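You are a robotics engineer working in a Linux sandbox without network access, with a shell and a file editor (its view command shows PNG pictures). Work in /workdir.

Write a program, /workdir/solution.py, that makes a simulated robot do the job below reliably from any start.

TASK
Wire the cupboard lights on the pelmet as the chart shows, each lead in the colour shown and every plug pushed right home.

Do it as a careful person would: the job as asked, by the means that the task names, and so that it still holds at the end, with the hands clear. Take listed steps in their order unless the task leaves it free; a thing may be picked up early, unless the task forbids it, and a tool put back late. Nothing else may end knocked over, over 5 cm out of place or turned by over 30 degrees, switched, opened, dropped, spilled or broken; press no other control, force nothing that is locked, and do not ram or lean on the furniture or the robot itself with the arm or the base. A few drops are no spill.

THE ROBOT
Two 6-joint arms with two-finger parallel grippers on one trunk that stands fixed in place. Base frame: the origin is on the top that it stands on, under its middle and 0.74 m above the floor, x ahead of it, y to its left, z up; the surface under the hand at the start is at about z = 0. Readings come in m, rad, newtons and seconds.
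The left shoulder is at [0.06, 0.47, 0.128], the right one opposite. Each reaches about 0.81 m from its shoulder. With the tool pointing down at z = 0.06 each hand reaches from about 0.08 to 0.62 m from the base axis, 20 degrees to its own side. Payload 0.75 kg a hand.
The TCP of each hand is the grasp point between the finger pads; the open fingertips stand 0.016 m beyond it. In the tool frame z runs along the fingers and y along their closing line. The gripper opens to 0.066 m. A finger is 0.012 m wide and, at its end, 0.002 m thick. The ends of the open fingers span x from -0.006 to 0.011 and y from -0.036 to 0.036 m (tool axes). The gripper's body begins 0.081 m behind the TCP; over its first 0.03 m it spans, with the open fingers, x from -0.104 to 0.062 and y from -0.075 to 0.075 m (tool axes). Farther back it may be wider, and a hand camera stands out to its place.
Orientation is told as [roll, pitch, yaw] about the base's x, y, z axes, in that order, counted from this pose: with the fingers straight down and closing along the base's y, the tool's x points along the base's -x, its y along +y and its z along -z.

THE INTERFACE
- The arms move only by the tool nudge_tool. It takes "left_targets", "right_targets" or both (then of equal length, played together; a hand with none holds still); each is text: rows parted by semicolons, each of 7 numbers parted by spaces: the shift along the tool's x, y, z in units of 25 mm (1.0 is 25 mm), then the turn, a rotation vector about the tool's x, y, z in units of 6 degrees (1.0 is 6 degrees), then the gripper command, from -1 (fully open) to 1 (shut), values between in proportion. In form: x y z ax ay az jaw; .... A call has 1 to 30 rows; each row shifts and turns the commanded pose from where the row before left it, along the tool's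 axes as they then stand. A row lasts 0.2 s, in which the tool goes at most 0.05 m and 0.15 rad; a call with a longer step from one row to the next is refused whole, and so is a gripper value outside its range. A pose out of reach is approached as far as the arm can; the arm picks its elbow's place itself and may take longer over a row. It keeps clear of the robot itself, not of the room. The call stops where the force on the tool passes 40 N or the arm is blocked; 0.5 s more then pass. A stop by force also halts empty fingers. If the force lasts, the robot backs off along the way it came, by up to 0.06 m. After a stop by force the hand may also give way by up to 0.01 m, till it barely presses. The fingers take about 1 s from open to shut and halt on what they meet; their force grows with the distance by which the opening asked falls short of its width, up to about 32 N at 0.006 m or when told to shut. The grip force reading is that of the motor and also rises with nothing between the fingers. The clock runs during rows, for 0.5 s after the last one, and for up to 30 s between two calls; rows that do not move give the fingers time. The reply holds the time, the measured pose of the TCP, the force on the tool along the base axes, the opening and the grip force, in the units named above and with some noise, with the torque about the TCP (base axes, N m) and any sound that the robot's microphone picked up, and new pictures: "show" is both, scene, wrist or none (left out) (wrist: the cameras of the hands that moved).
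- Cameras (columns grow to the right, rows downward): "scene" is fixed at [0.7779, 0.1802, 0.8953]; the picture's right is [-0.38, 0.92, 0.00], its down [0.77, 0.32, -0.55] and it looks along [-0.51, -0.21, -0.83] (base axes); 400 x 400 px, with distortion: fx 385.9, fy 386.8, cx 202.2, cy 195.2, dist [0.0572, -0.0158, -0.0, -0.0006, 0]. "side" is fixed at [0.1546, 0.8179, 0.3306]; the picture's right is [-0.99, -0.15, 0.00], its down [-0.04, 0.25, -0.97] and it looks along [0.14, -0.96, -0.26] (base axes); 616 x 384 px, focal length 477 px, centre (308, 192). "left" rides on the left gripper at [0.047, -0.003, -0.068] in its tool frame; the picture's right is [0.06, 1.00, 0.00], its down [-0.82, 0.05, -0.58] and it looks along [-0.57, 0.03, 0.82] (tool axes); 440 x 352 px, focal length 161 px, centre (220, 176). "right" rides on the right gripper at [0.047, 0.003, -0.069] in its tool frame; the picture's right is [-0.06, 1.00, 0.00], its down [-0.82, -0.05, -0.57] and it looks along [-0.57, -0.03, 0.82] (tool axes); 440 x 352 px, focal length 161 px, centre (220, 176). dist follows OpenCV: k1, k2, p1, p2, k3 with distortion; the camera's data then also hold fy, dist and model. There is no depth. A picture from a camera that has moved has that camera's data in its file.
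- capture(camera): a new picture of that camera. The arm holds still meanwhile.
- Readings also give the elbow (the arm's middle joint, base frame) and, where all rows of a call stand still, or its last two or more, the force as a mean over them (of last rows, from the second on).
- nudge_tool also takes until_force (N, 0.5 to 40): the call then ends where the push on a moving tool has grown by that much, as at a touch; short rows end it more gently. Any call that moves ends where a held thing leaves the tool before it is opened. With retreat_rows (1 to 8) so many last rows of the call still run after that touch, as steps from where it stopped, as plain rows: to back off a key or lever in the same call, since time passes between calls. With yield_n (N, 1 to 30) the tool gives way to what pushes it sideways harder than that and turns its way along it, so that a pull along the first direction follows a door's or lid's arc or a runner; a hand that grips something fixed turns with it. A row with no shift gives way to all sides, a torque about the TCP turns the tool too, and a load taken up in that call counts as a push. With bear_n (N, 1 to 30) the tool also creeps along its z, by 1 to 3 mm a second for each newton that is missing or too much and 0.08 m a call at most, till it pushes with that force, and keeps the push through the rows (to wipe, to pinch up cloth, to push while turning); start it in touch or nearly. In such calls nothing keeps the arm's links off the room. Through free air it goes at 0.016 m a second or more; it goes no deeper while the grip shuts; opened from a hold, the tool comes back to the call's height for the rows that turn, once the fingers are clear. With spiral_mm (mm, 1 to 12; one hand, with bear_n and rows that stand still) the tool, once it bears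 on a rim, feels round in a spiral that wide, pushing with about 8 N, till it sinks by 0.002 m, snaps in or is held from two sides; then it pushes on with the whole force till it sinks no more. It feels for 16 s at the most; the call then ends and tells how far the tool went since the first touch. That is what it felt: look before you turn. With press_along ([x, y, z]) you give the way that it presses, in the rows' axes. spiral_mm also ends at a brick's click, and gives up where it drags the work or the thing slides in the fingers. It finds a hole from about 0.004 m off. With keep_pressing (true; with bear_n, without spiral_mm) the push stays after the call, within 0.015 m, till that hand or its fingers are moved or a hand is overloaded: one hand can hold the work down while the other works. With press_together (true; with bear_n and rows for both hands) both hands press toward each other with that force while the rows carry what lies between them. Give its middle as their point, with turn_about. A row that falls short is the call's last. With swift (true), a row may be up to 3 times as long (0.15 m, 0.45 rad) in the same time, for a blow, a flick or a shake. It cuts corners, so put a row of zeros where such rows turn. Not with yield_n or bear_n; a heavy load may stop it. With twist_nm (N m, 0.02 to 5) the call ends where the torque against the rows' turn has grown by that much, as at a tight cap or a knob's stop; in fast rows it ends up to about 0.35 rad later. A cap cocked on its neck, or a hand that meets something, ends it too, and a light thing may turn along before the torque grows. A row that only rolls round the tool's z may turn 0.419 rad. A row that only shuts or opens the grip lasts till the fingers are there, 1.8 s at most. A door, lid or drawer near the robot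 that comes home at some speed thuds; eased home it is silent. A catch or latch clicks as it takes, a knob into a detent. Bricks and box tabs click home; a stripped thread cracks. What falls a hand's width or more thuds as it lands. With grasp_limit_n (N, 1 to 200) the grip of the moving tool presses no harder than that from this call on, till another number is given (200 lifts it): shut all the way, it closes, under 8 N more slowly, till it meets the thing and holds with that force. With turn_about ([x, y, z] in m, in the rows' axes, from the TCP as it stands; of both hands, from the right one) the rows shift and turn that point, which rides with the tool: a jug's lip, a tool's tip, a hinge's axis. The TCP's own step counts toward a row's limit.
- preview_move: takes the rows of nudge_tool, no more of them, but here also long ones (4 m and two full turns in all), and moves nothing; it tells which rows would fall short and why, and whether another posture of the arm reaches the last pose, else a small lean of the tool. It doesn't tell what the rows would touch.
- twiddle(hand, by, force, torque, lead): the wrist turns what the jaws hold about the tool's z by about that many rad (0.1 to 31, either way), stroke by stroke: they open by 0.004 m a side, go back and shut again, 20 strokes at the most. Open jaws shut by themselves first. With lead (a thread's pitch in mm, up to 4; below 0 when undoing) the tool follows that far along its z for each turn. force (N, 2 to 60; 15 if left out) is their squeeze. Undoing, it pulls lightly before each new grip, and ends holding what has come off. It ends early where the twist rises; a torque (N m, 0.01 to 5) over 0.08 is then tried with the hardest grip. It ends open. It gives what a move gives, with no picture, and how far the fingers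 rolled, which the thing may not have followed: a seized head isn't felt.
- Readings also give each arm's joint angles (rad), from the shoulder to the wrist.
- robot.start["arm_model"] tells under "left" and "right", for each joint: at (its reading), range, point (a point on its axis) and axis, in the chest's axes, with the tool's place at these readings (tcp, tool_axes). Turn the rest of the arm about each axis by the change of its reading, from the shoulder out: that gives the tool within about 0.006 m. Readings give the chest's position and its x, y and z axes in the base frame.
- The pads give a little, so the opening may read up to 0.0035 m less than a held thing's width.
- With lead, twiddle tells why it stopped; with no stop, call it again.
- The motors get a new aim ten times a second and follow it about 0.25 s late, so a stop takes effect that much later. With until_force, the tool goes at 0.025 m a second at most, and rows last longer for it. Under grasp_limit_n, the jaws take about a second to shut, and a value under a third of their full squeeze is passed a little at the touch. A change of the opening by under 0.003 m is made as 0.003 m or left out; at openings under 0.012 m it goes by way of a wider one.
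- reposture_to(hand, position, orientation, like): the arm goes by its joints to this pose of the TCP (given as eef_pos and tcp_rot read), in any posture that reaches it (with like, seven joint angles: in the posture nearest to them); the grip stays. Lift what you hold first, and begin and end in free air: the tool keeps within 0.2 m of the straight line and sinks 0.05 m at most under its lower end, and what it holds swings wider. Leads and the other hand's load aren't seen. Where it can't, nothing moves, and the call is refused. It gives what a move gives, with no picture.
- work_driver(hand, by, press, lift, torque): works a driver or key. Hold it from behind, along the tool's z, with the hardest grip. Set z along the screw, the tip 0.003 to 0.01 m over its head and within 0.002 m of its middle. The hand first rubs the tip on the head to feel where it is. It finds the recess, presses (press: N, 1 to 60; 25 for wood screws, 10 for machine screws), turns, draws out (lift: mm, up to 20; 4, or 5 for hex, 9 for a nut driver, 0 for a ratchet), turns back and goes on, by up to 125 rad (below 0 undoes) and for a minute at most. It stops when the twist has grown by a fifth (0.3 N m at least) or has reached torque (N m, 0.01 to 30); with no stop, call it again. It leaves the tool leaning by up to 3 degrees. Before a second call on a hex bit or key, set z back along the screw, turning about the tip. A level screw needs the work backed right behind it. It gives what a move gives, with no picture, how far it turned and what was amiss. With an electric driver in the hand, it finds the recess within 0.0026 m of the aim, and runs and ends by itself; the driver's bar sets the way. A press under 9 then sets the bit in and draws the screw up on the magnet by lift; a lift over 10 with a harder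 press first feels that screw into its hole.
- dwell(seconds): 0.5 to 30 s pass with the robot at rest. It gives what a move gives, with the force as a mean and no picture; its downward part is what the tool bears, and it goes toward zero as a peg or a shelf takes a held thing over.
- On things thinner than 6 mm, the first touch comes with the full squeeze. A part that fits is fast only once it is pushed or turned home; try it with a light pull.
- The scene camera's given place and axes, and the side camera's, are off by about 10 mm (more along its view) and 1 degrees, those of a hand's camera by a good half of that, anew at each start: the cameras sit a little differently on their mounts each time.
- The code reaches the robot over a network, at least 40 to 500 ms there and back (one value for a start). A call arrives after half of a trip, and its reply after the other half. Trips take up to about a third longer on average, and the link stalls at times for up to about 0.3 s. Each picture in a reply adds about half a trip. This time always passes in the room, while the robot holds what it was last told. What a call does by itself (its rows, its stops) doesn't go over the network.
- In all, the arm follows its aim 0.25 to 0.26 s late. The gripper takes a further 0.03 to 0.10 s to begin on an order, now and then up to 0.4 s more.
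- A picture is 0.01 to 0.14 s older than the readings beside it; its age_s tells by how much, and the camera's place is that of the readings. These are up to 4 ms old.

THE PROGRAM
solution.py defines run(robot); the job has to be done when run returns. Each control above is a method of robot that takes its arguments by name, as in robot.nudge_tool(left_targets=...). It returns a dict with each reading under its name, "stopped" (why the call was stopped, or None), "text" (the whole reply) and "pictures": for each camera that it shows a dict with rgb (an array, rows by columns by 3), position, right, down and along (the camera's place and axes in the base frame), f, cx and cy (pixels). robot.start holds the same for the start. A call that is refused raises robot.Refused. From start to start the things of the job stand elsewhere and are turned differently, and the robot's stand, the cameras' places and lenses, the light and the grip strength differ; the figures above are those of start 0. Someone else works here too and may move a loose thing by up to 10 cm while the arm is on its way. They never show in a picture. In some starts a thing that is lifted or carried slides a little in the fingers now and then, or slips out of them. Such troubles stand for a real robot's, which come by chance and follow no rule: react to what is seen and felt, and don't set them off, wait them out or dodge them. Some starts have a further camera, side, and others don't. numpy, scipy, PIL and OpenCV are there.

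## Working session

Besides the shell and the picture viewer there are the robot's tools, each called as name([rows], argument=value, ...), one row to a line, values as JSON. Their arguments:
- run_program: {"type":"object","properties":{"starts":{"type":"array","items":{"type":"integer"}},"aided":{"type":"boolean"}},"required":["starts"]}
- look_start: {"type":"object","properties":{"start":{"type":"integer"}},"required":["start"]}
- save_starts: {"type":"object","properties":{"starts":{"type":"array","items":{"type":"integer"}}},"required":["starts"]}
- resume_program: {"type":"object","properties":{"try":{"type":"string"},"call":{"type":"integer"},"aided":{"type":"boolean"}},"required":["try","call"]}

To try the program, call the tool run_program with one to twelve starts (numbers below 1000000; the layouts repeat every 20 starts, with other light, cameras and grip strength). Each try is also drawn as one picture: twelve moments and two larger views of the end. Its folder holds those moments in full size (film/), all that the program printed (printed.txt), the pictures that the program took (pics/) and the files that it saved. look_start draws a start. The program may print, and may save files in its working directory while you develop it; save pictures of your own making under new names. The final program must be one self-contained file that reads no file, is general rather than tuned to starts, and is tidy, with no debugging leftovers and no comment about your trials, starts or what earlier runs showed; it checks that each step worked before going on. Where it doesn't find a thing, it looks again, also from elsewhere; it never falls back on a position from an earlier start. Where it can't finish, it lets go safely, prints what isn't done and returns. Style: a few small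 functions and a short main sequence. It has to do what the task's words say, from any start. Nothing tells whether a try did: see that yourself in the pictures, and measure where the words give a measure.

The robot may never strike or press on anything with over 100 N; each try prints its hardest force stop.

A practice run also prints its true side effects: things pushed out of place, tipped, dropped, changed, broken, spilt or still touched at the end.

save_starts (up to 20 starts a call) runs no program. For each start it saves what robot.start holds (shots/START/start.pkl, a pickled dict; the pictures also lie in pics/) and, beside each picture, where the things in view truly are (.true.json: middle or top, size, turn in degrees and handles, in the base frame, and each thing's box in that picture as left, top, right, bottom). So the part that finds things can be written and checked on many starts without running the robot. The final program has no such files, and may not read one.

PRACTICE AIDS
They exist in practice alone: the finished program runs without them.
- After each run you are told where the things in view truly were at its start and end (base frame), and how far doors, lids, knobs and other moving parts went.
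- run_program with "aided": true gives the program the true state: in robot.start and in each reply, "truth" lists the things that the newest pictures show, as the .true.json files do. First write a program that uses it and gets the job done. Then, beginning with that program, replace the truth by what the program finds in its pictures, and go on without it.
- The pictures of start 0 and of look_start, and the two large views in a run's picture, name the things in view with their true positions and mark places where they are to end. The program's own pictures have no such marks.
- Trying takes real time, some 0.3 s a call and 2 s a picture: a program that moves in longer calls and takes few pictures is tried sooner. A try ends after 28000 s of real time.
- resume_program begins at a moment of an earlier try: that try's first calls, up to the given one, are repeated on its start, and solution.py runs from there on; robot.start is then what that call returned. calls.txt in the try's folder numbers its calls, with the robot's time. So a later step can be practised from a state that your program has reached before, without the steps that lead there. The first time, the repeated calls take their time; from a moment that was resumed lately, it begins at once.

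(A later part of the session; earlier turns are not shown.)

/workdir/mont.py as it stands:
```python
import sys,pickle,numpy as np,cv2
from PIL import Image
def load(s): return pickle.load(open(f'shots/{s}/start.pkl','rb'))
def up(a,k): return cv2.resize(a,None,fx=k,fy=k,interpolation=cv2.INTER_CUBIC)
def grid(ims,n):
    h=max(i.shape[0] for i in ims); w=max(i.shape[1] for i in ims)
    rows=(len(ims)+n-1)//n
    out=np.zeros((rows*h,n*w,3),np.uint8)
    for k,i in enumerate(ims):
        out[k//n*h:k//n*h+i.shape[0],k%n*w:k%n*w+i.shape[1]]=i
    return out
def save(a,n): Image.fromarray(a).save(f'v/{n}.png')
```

View /workdir/v/sc0.png

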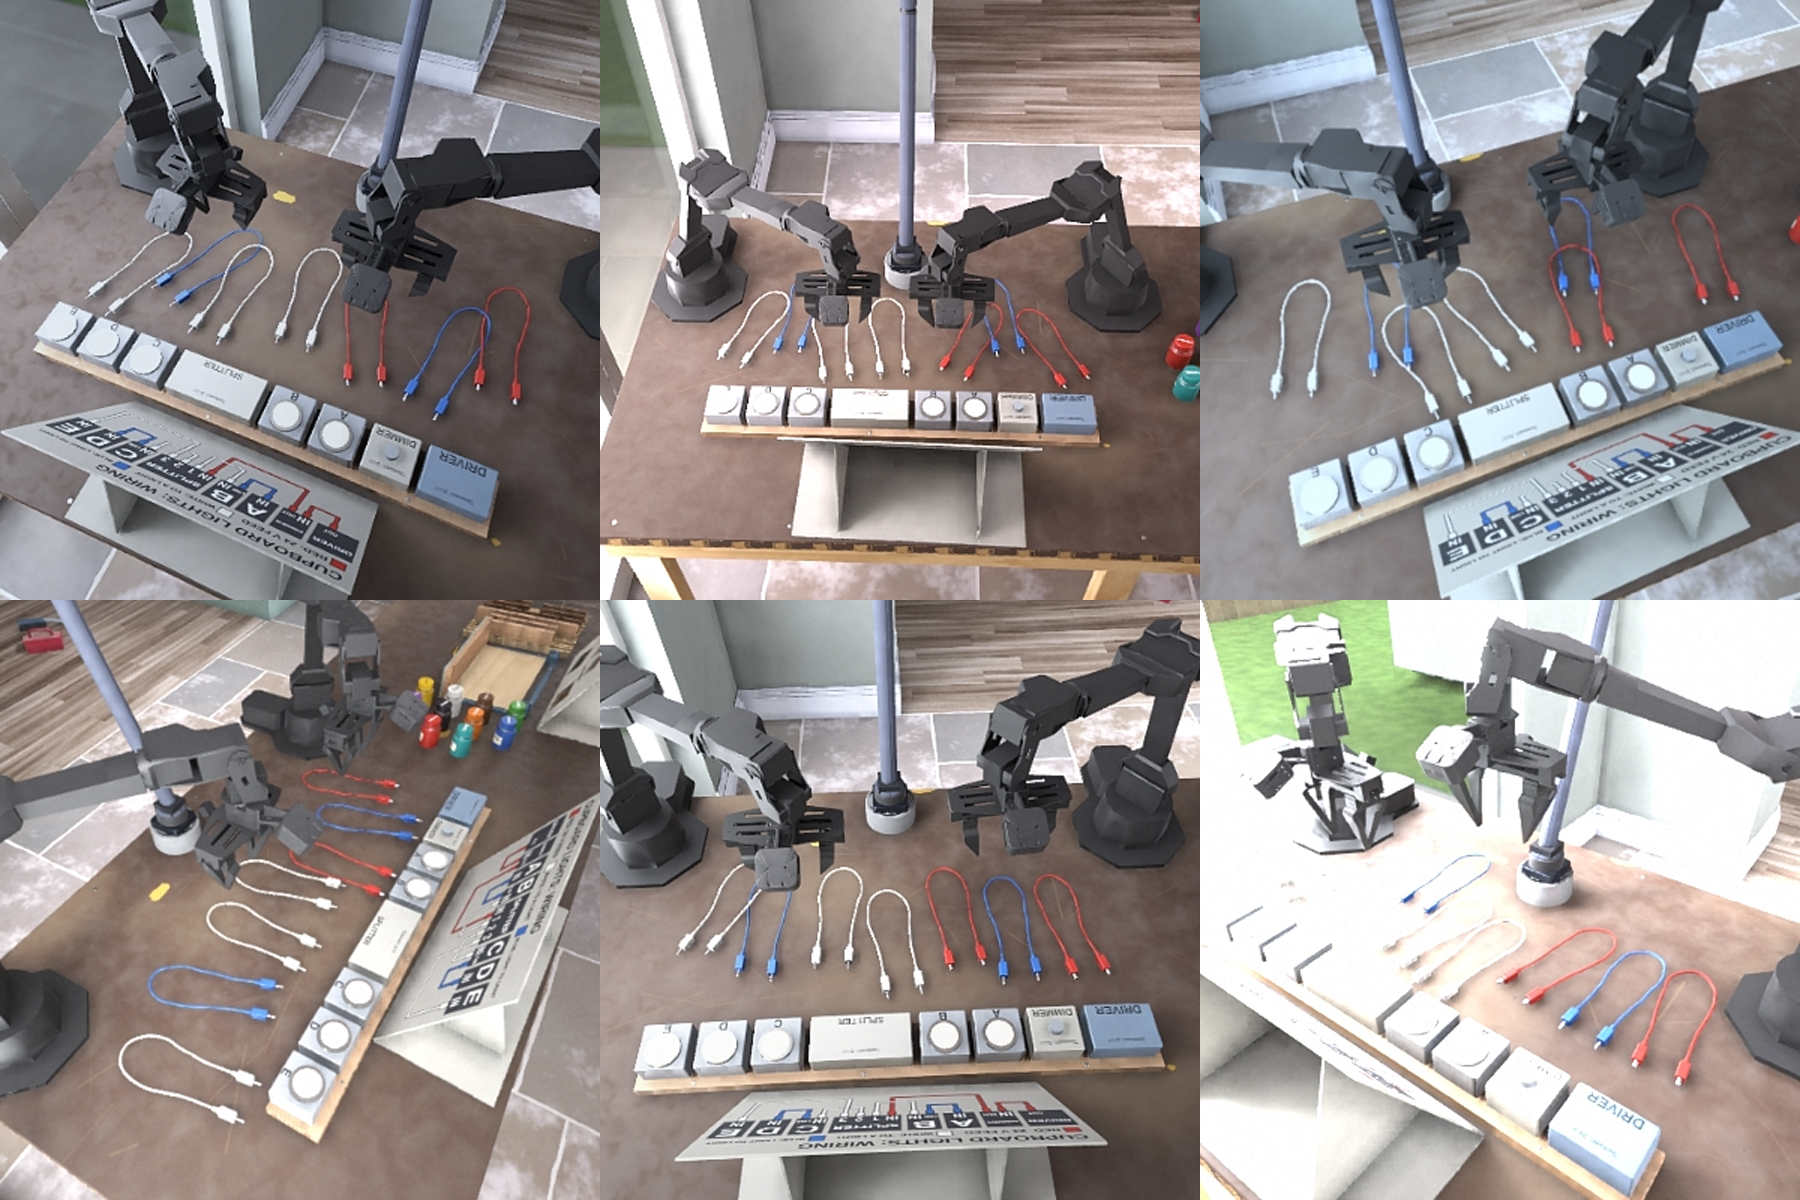

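View /workdir/v/sc1.png

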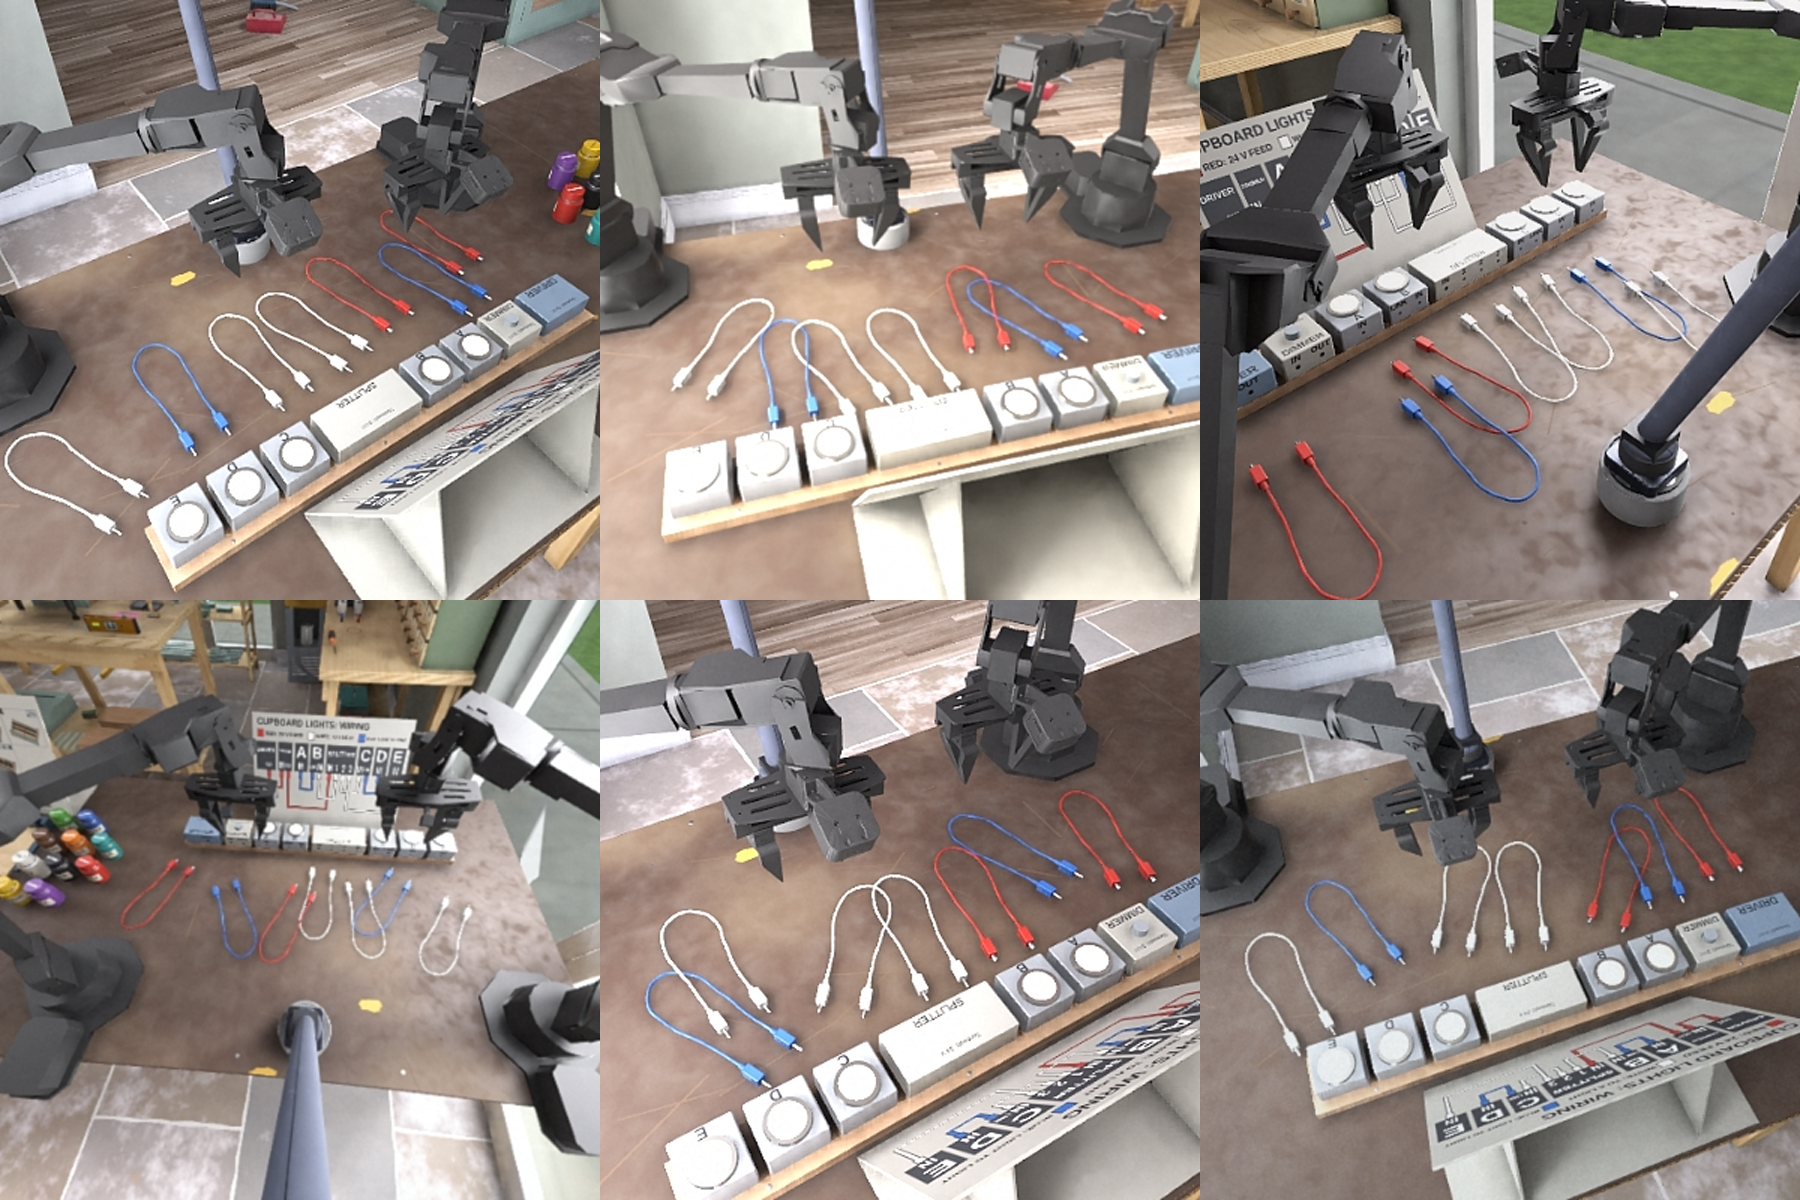

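View /workdir/v/sc2.png

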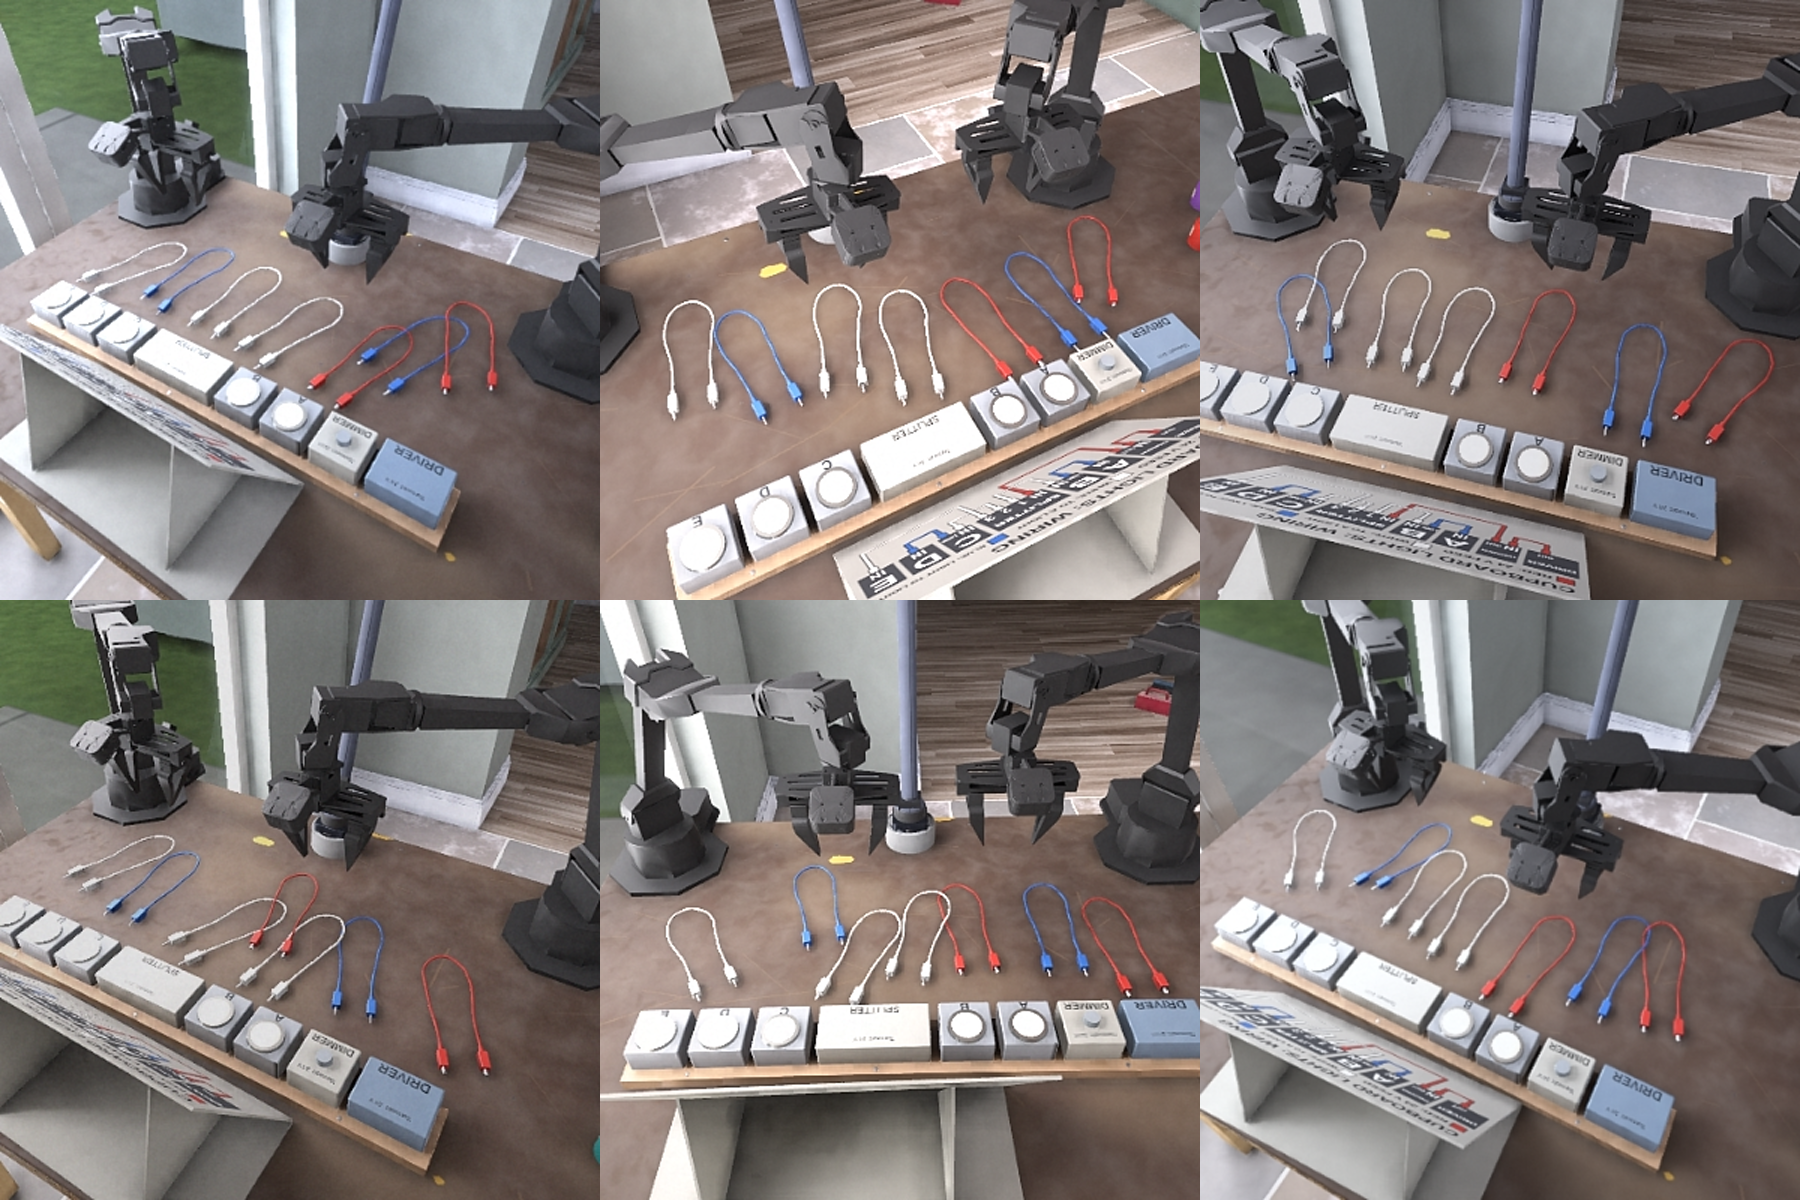

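```bash
cd /workdir; python3 -c "
from mont import *
import json,glob
for k in range(2):
    ims=[]
    for s in range(k*10,k*10+10):
        P=load(s)['pictures']
        ims+= [P['left']['rgb'][::-1,::-1],P['right']['rgb'][::-1,::-1]]
    save(grid(ims,4),f'h{k}')
save(grid([load(s)['pictures']['side']['rgb'] for s in range(12)],3),'sd')
names=set()
for f in glob.glob('shots/*/pics/*.true.json'):
    for t in json.load(open(f))['things']: names.add(t['name'])
print(names)
seen=set()
for s in range(20):
  for c in ['scene','left','right','side']:
    for t in json.load(open(f'shots/{s}/pics/000_{c}.true.json'))['things']:
        if 'plug' not in t['name'] and 'lead' not in t['name'] and (s,t['name']) not in seen: seen.add((s,t['name'])); print(s,c,t)
"
```

```text
{'white lead', 'blue lead', 'red lead', 'white plug', 'blue plug', 'red plug'}
```

View /workdir/v/h0.png

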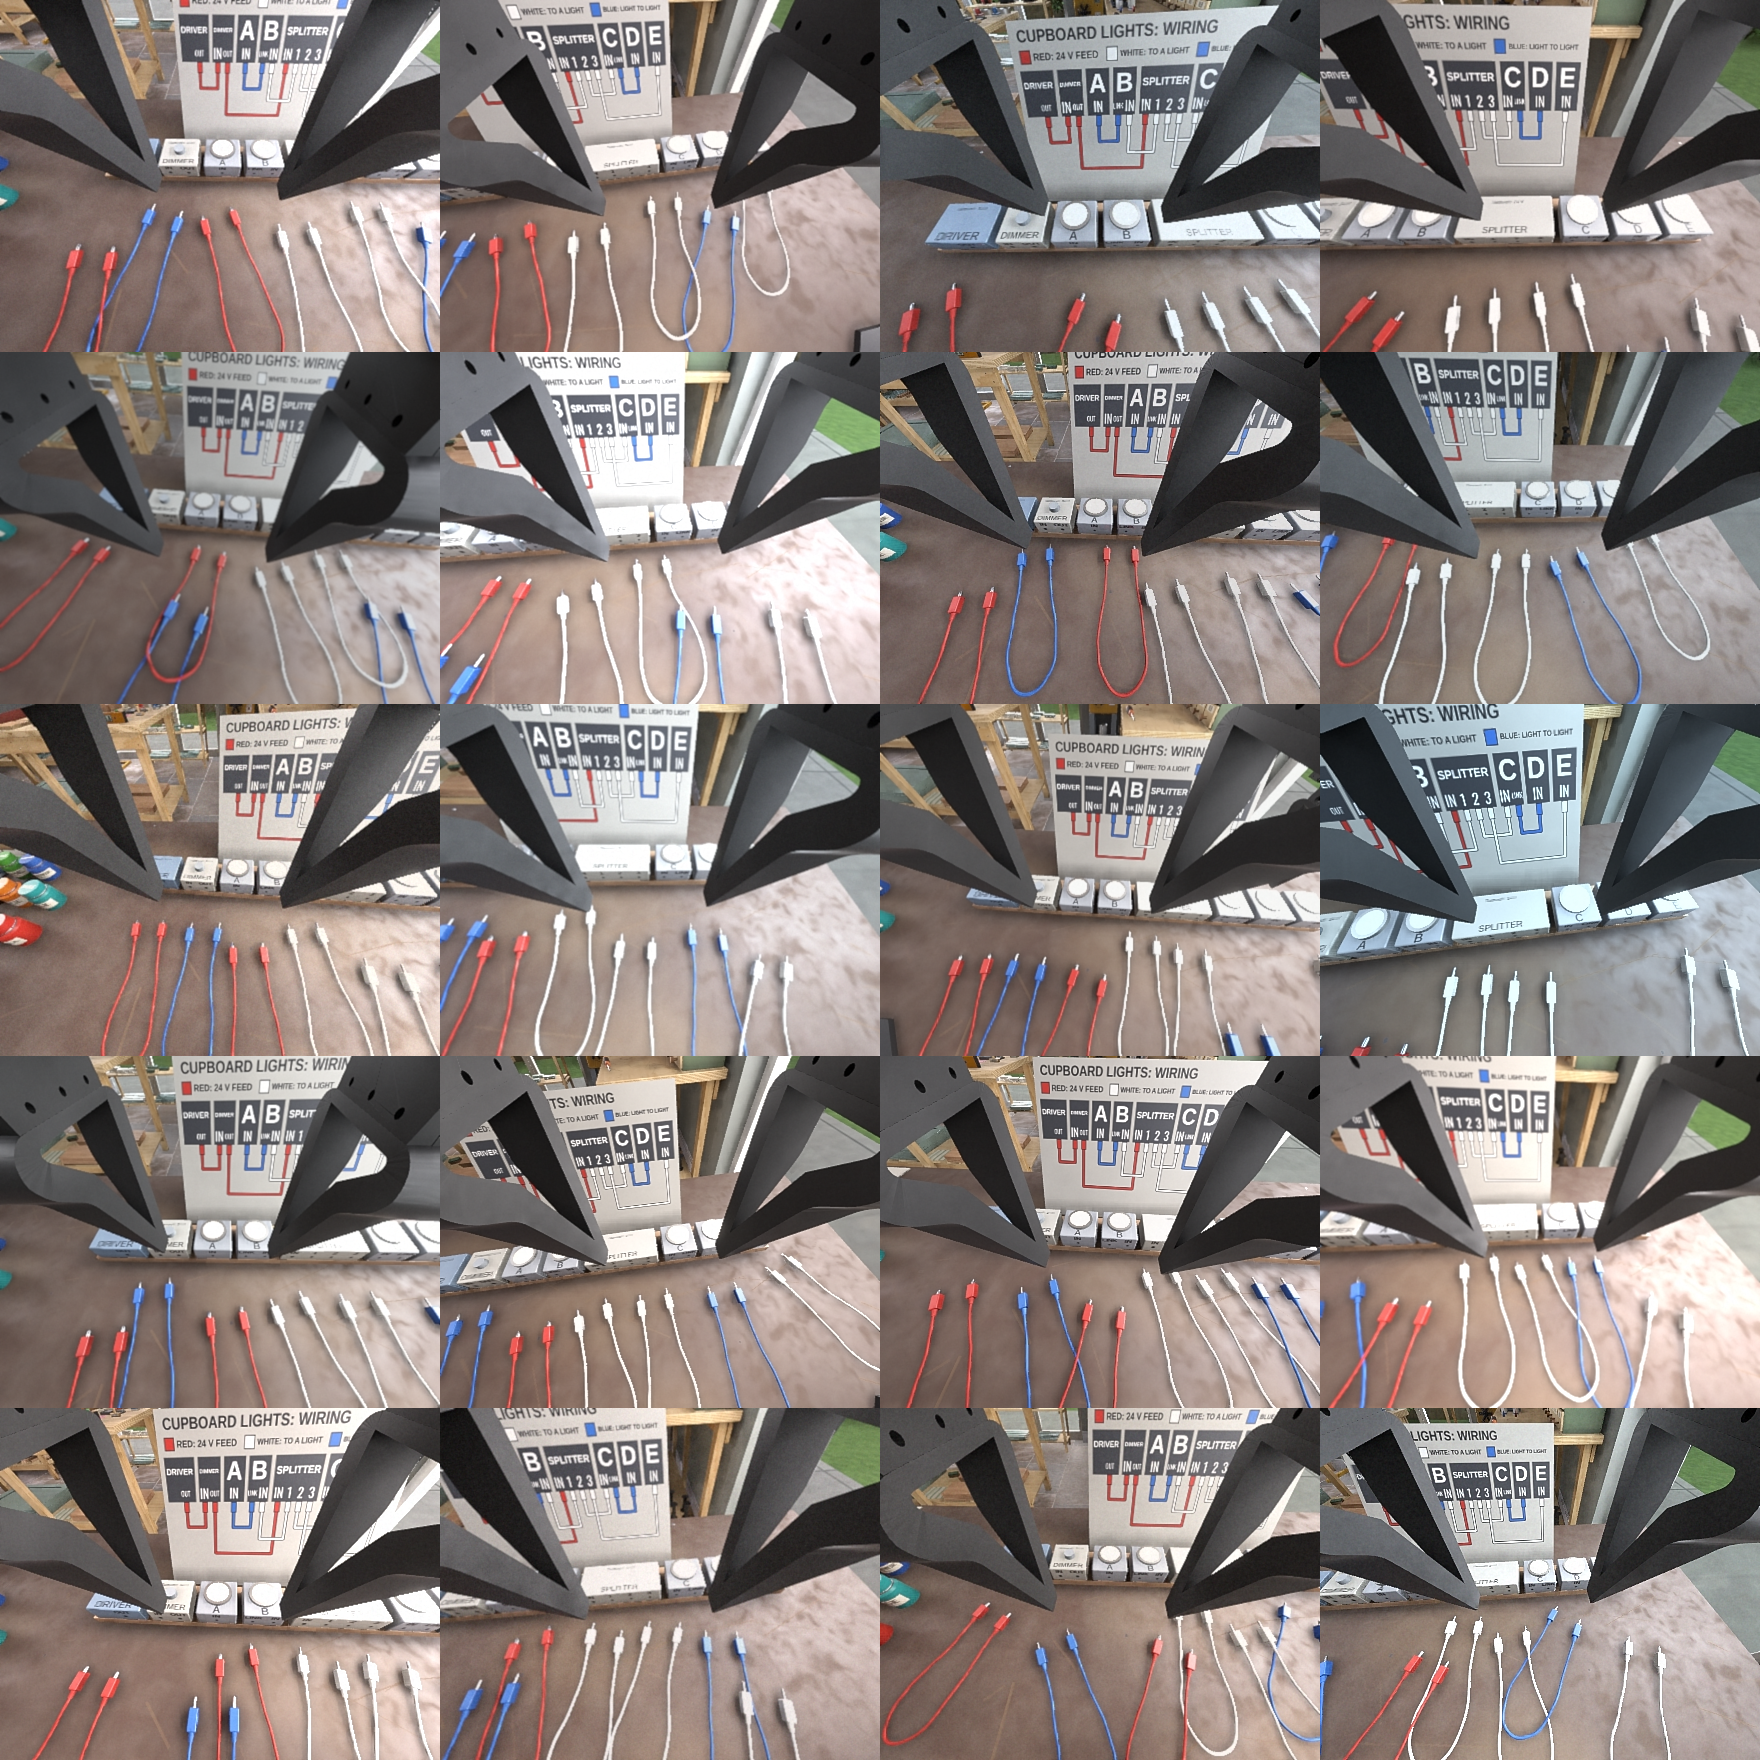

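View /workdir/v/h1.png

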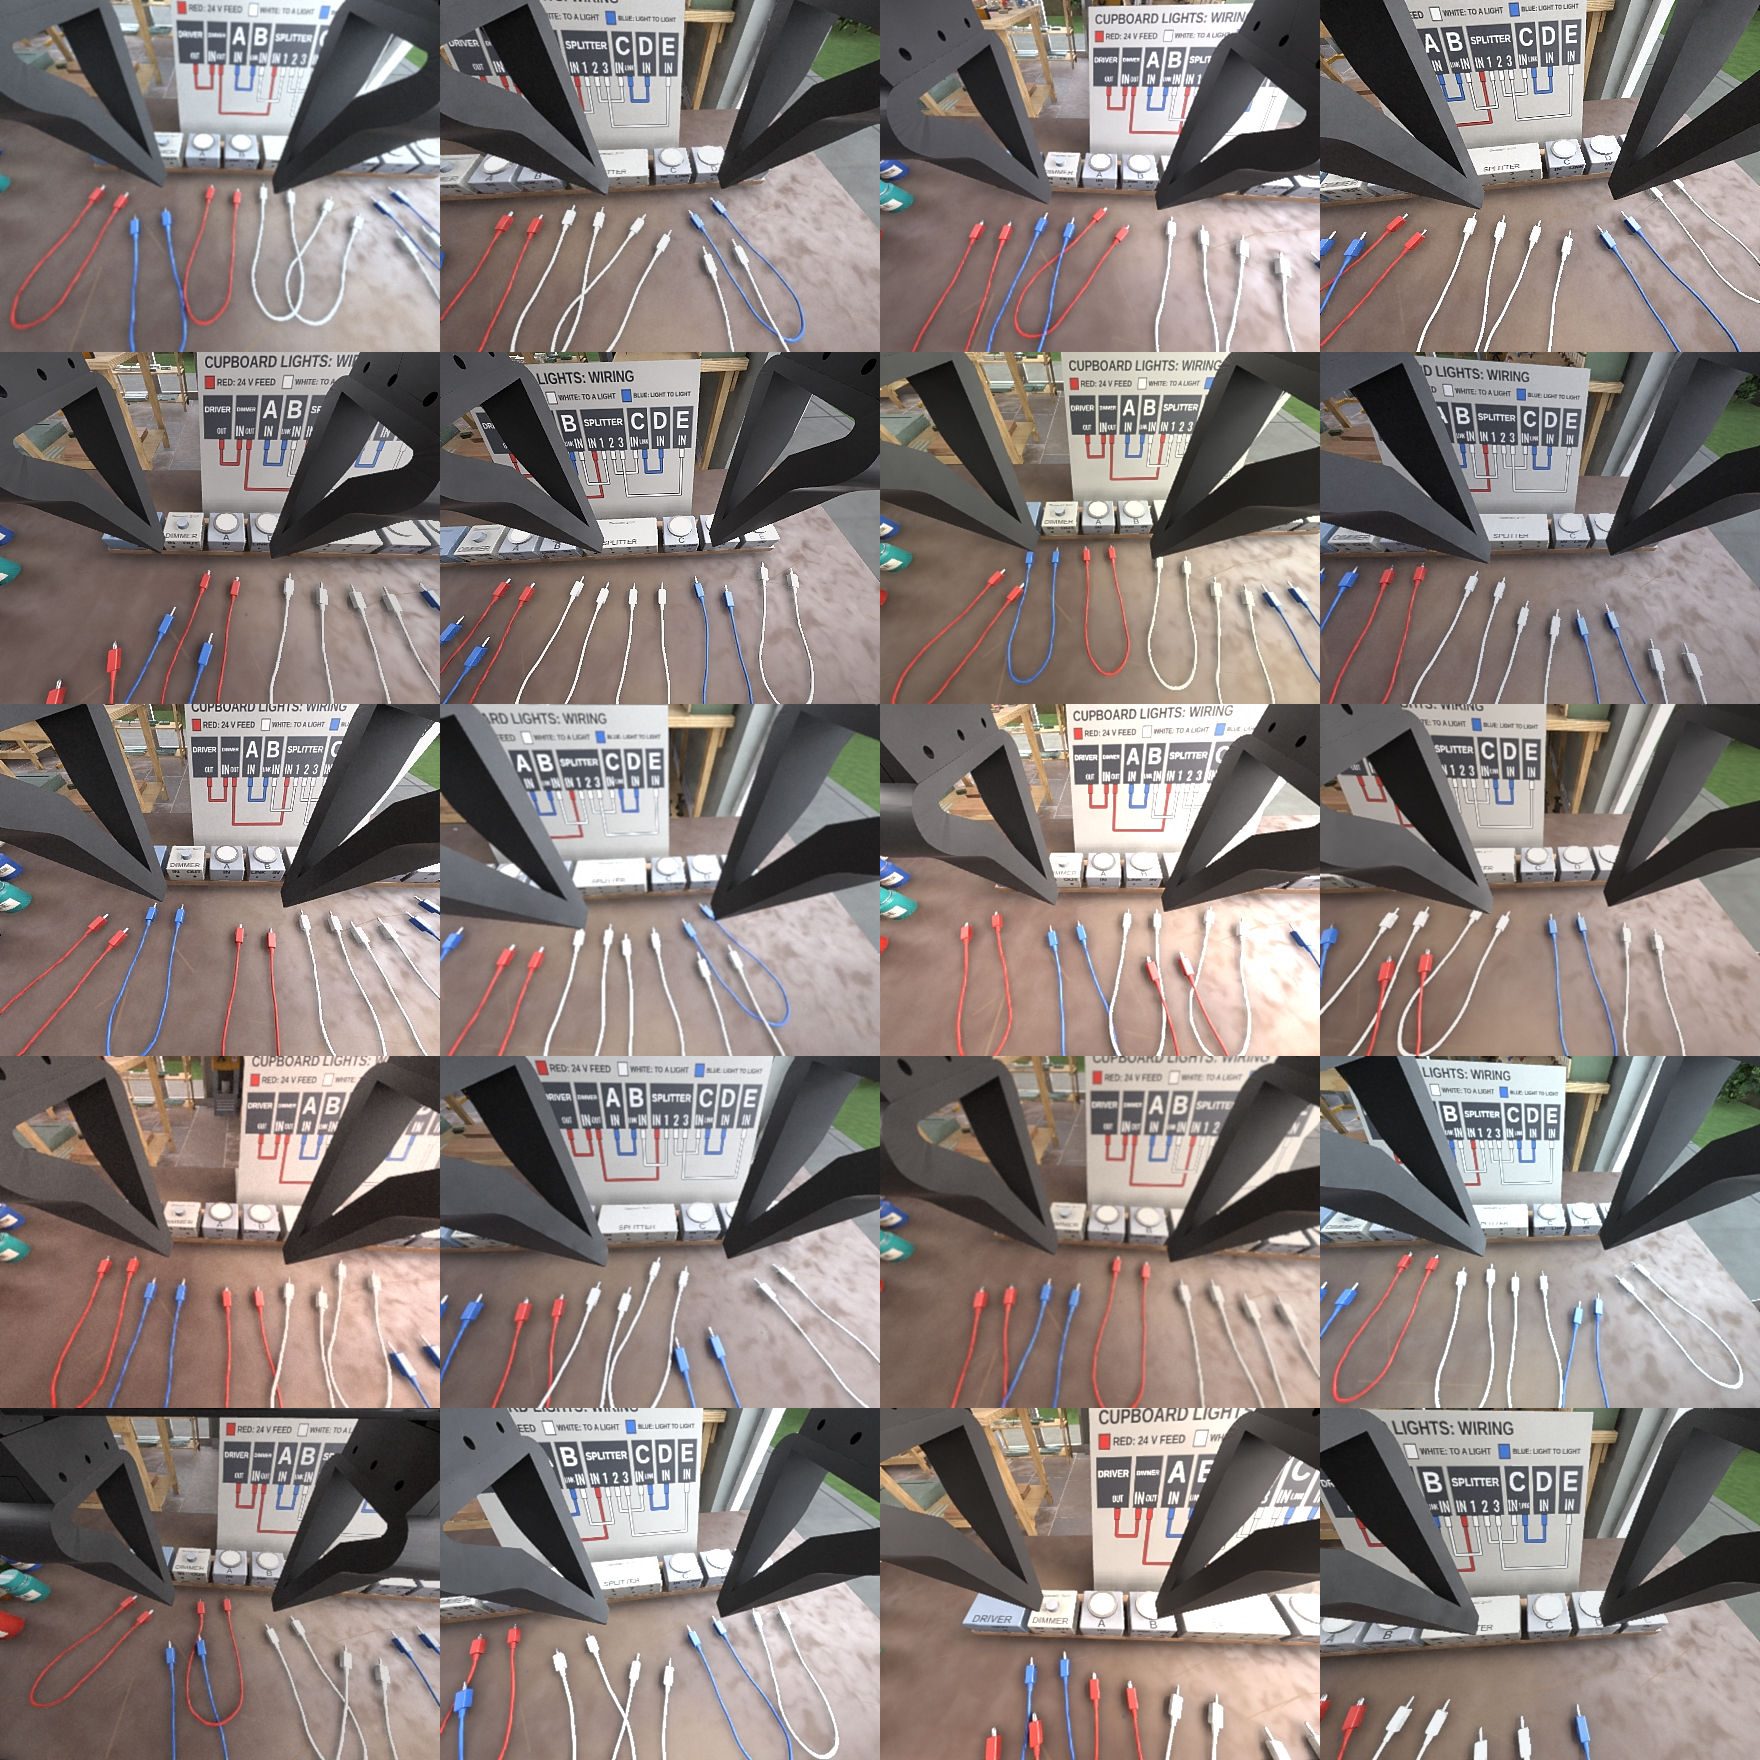

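View /workdir/v/sd.png

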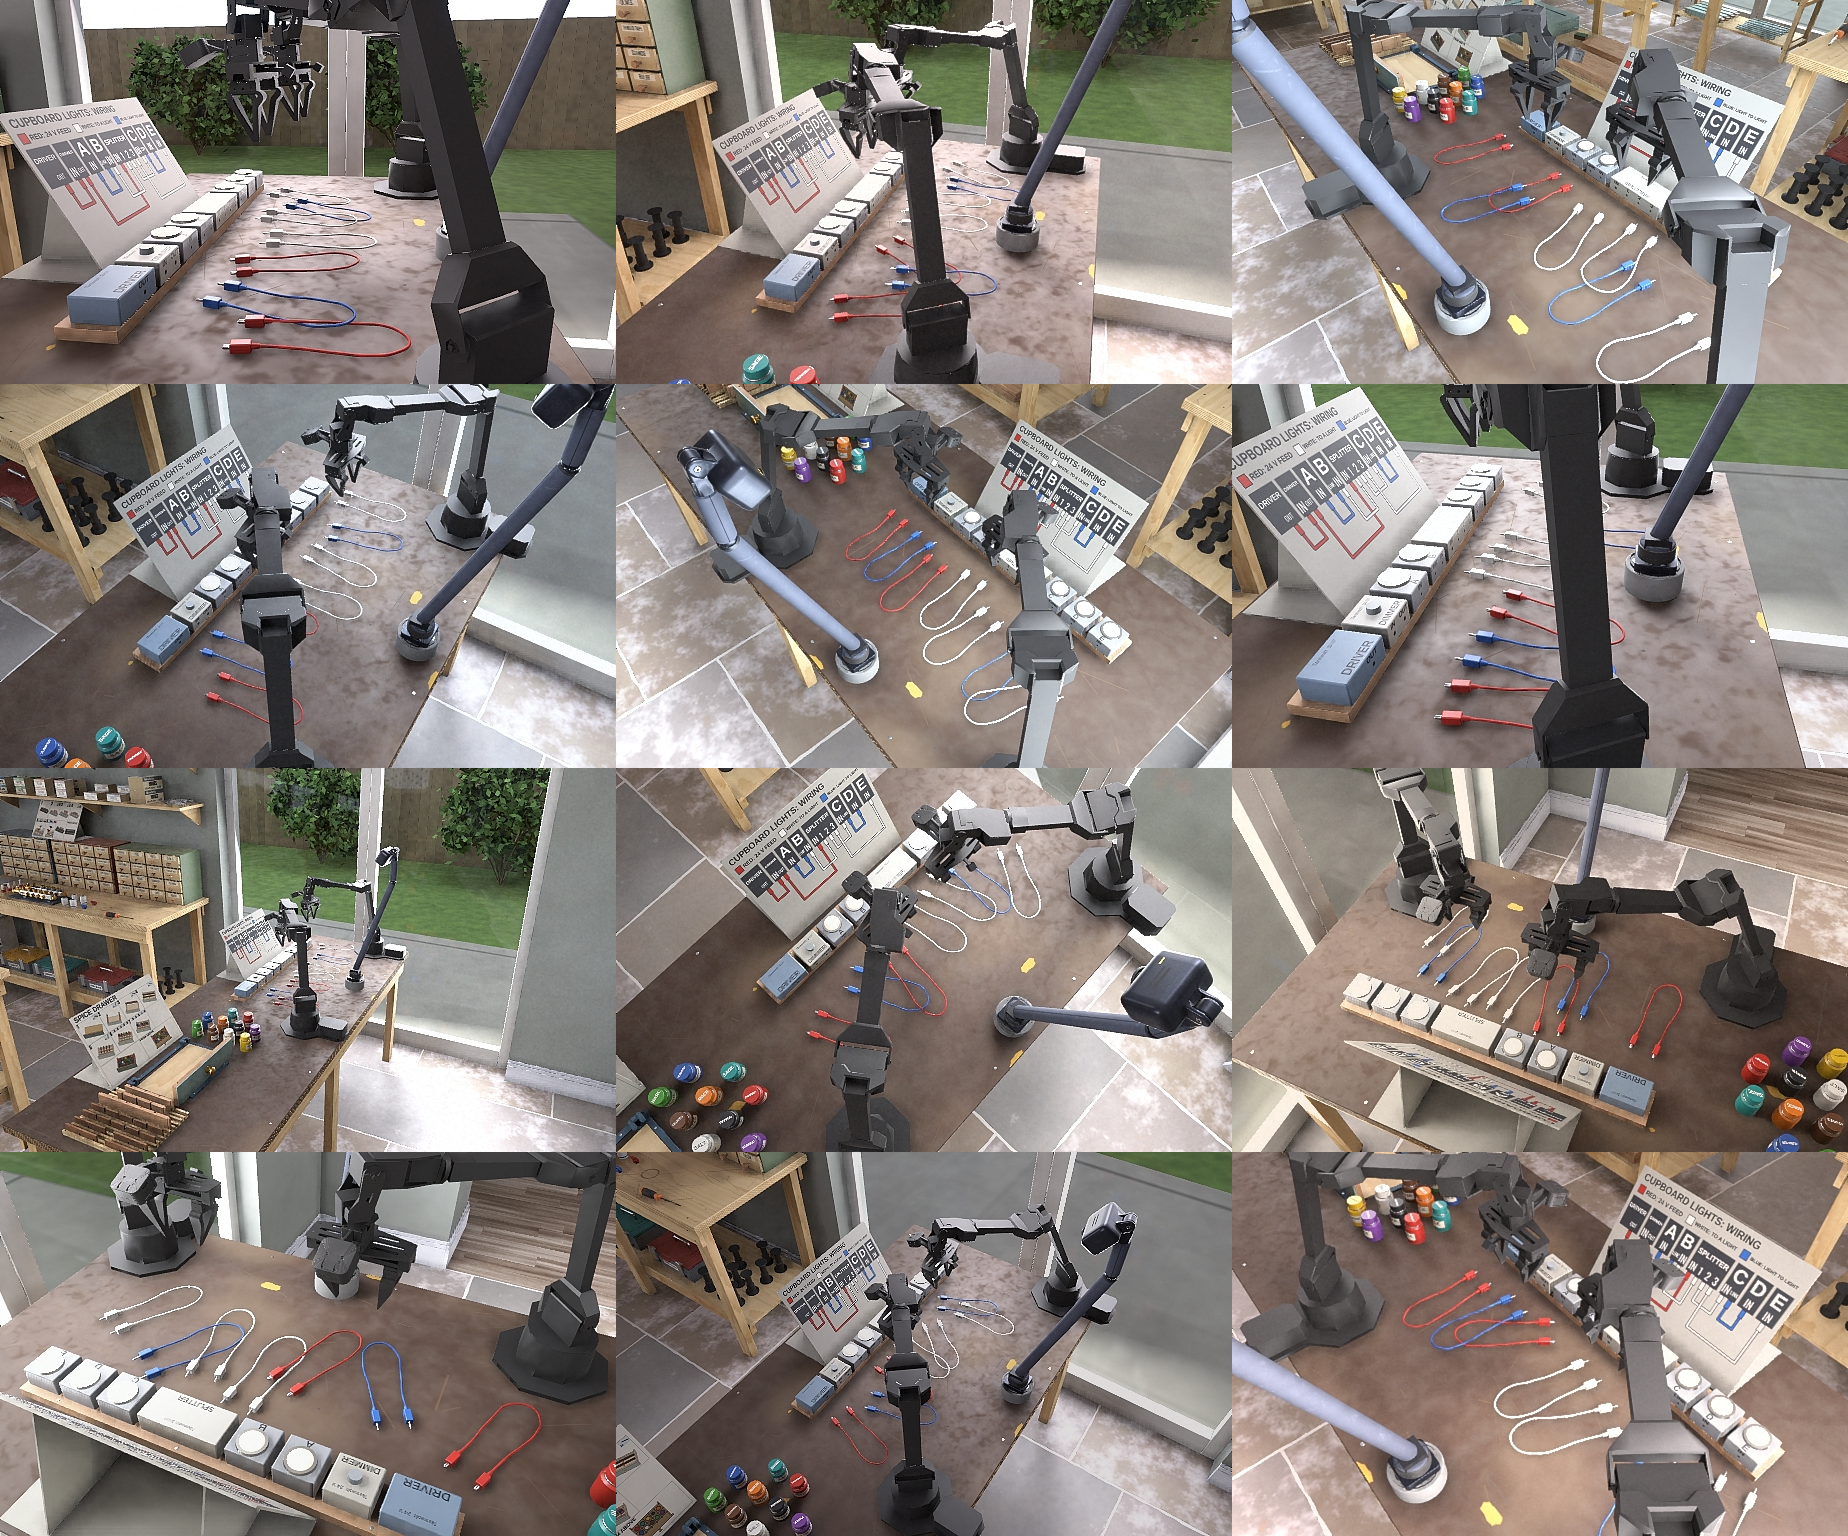

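```bash
cd /workdir; cat > solution.py <<'E'
import numpy as np, pickle, time, os
from scipy.spatial.transform import Rotation as Rot
R0=np.diag([-1.,1,-1])
def ori(rpy): return Rot.from_euler('xyz',rpy).as_matrix()@R0
LOG=[]
class Arm:
    def __init__(s,robot,side):
        s.r=robot; s.side=side; s.last=robot.start; s.jaw=-1
    def pose(s): return np.array(s.last[s.side+'_eef_pos']),ori(s.last[s.side+'_tcp_rot'])
    def send(s,rows,**k):
        t='; '.join(' '.join('%.4f'%v for v in r) for r in rows)
        s.last=s.r.nudge_tool(**{s.side+'_targets':t},**k); LOG.append((s.side,rows,k,s.last)); 
        L=s.last; sd=s.side
        print(round(L['time_s'],2),L[sd+'_eef_pos'],L[sd+'_tcp_rot'],L[sd+'_force'],L[sd+'_width'],L['stopped'])
        return s.last
    def go(s,p,rpy=(0,0,0),step=0.025,**k):
        p0,Ra=s.pose(); Rb=ori(rpy); p=np.array(p,float)
        rv=Rot.from_matrix(Ra.T@Rb).as_rotvec()
        n=int(max(1,np.ceil(np.linalg.norm(p-p0)/step),np.ceil(np.linalg.norm(rv)/0.12)))
        rows=[]
        for i in range(n):
            Ri=Ra@Rot.from_rotvec(rv*i/n).as_matrix()
            rows.append([*(Ri.T@(p-p0)/n/0.025),*(np.degrees(rv/n)/6),s.jaw])
        print('go',p,rpy,end=' -> ')
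        return s.send(rows,**k)
def run(robot):
    print(os.getcwd())
    a=Arm(robot,'left')
    t=time.time()
    for i in range(3): a.send([[0,0,0,0,0,0,-1]])
    print(a.last['text'])
    a.go([0.36,0.2,0.12])
    for i in range(3): a.send([[0,0,0,0,0,0,-1]])
    for i in range(3): a.go([0.36,0.2,0.12])
    print('small steps')
    for d in ([0,.04,0],[0,-.04,0],[0,0,.04],[0,0,-.04],[.04,0,0],[-.04,0,0]):
        print(d)
        for i in range(8): a.send([[*d,0,0,0,-1]])
    print(time.time()-t)
    for y in (0.3,0.2,0.1,0.0,-0.1):
        a.go([0.40,y,0.05]);a.go([0.40,y,0.05],show='wrist')
    print(time.time()-t)
    a.go([0.33,0.3,0.06]); a.go([0.311,0.334,0.03],show='wrist')
    a.go([0.311,0.334,0.03],(0,0.6,0),show='both')
    print(a.last['text'])
    print(a.last.keys())
    pickle.dump(LOG,open('log.pkl','wb'))
E
```

```text
(no output)
```

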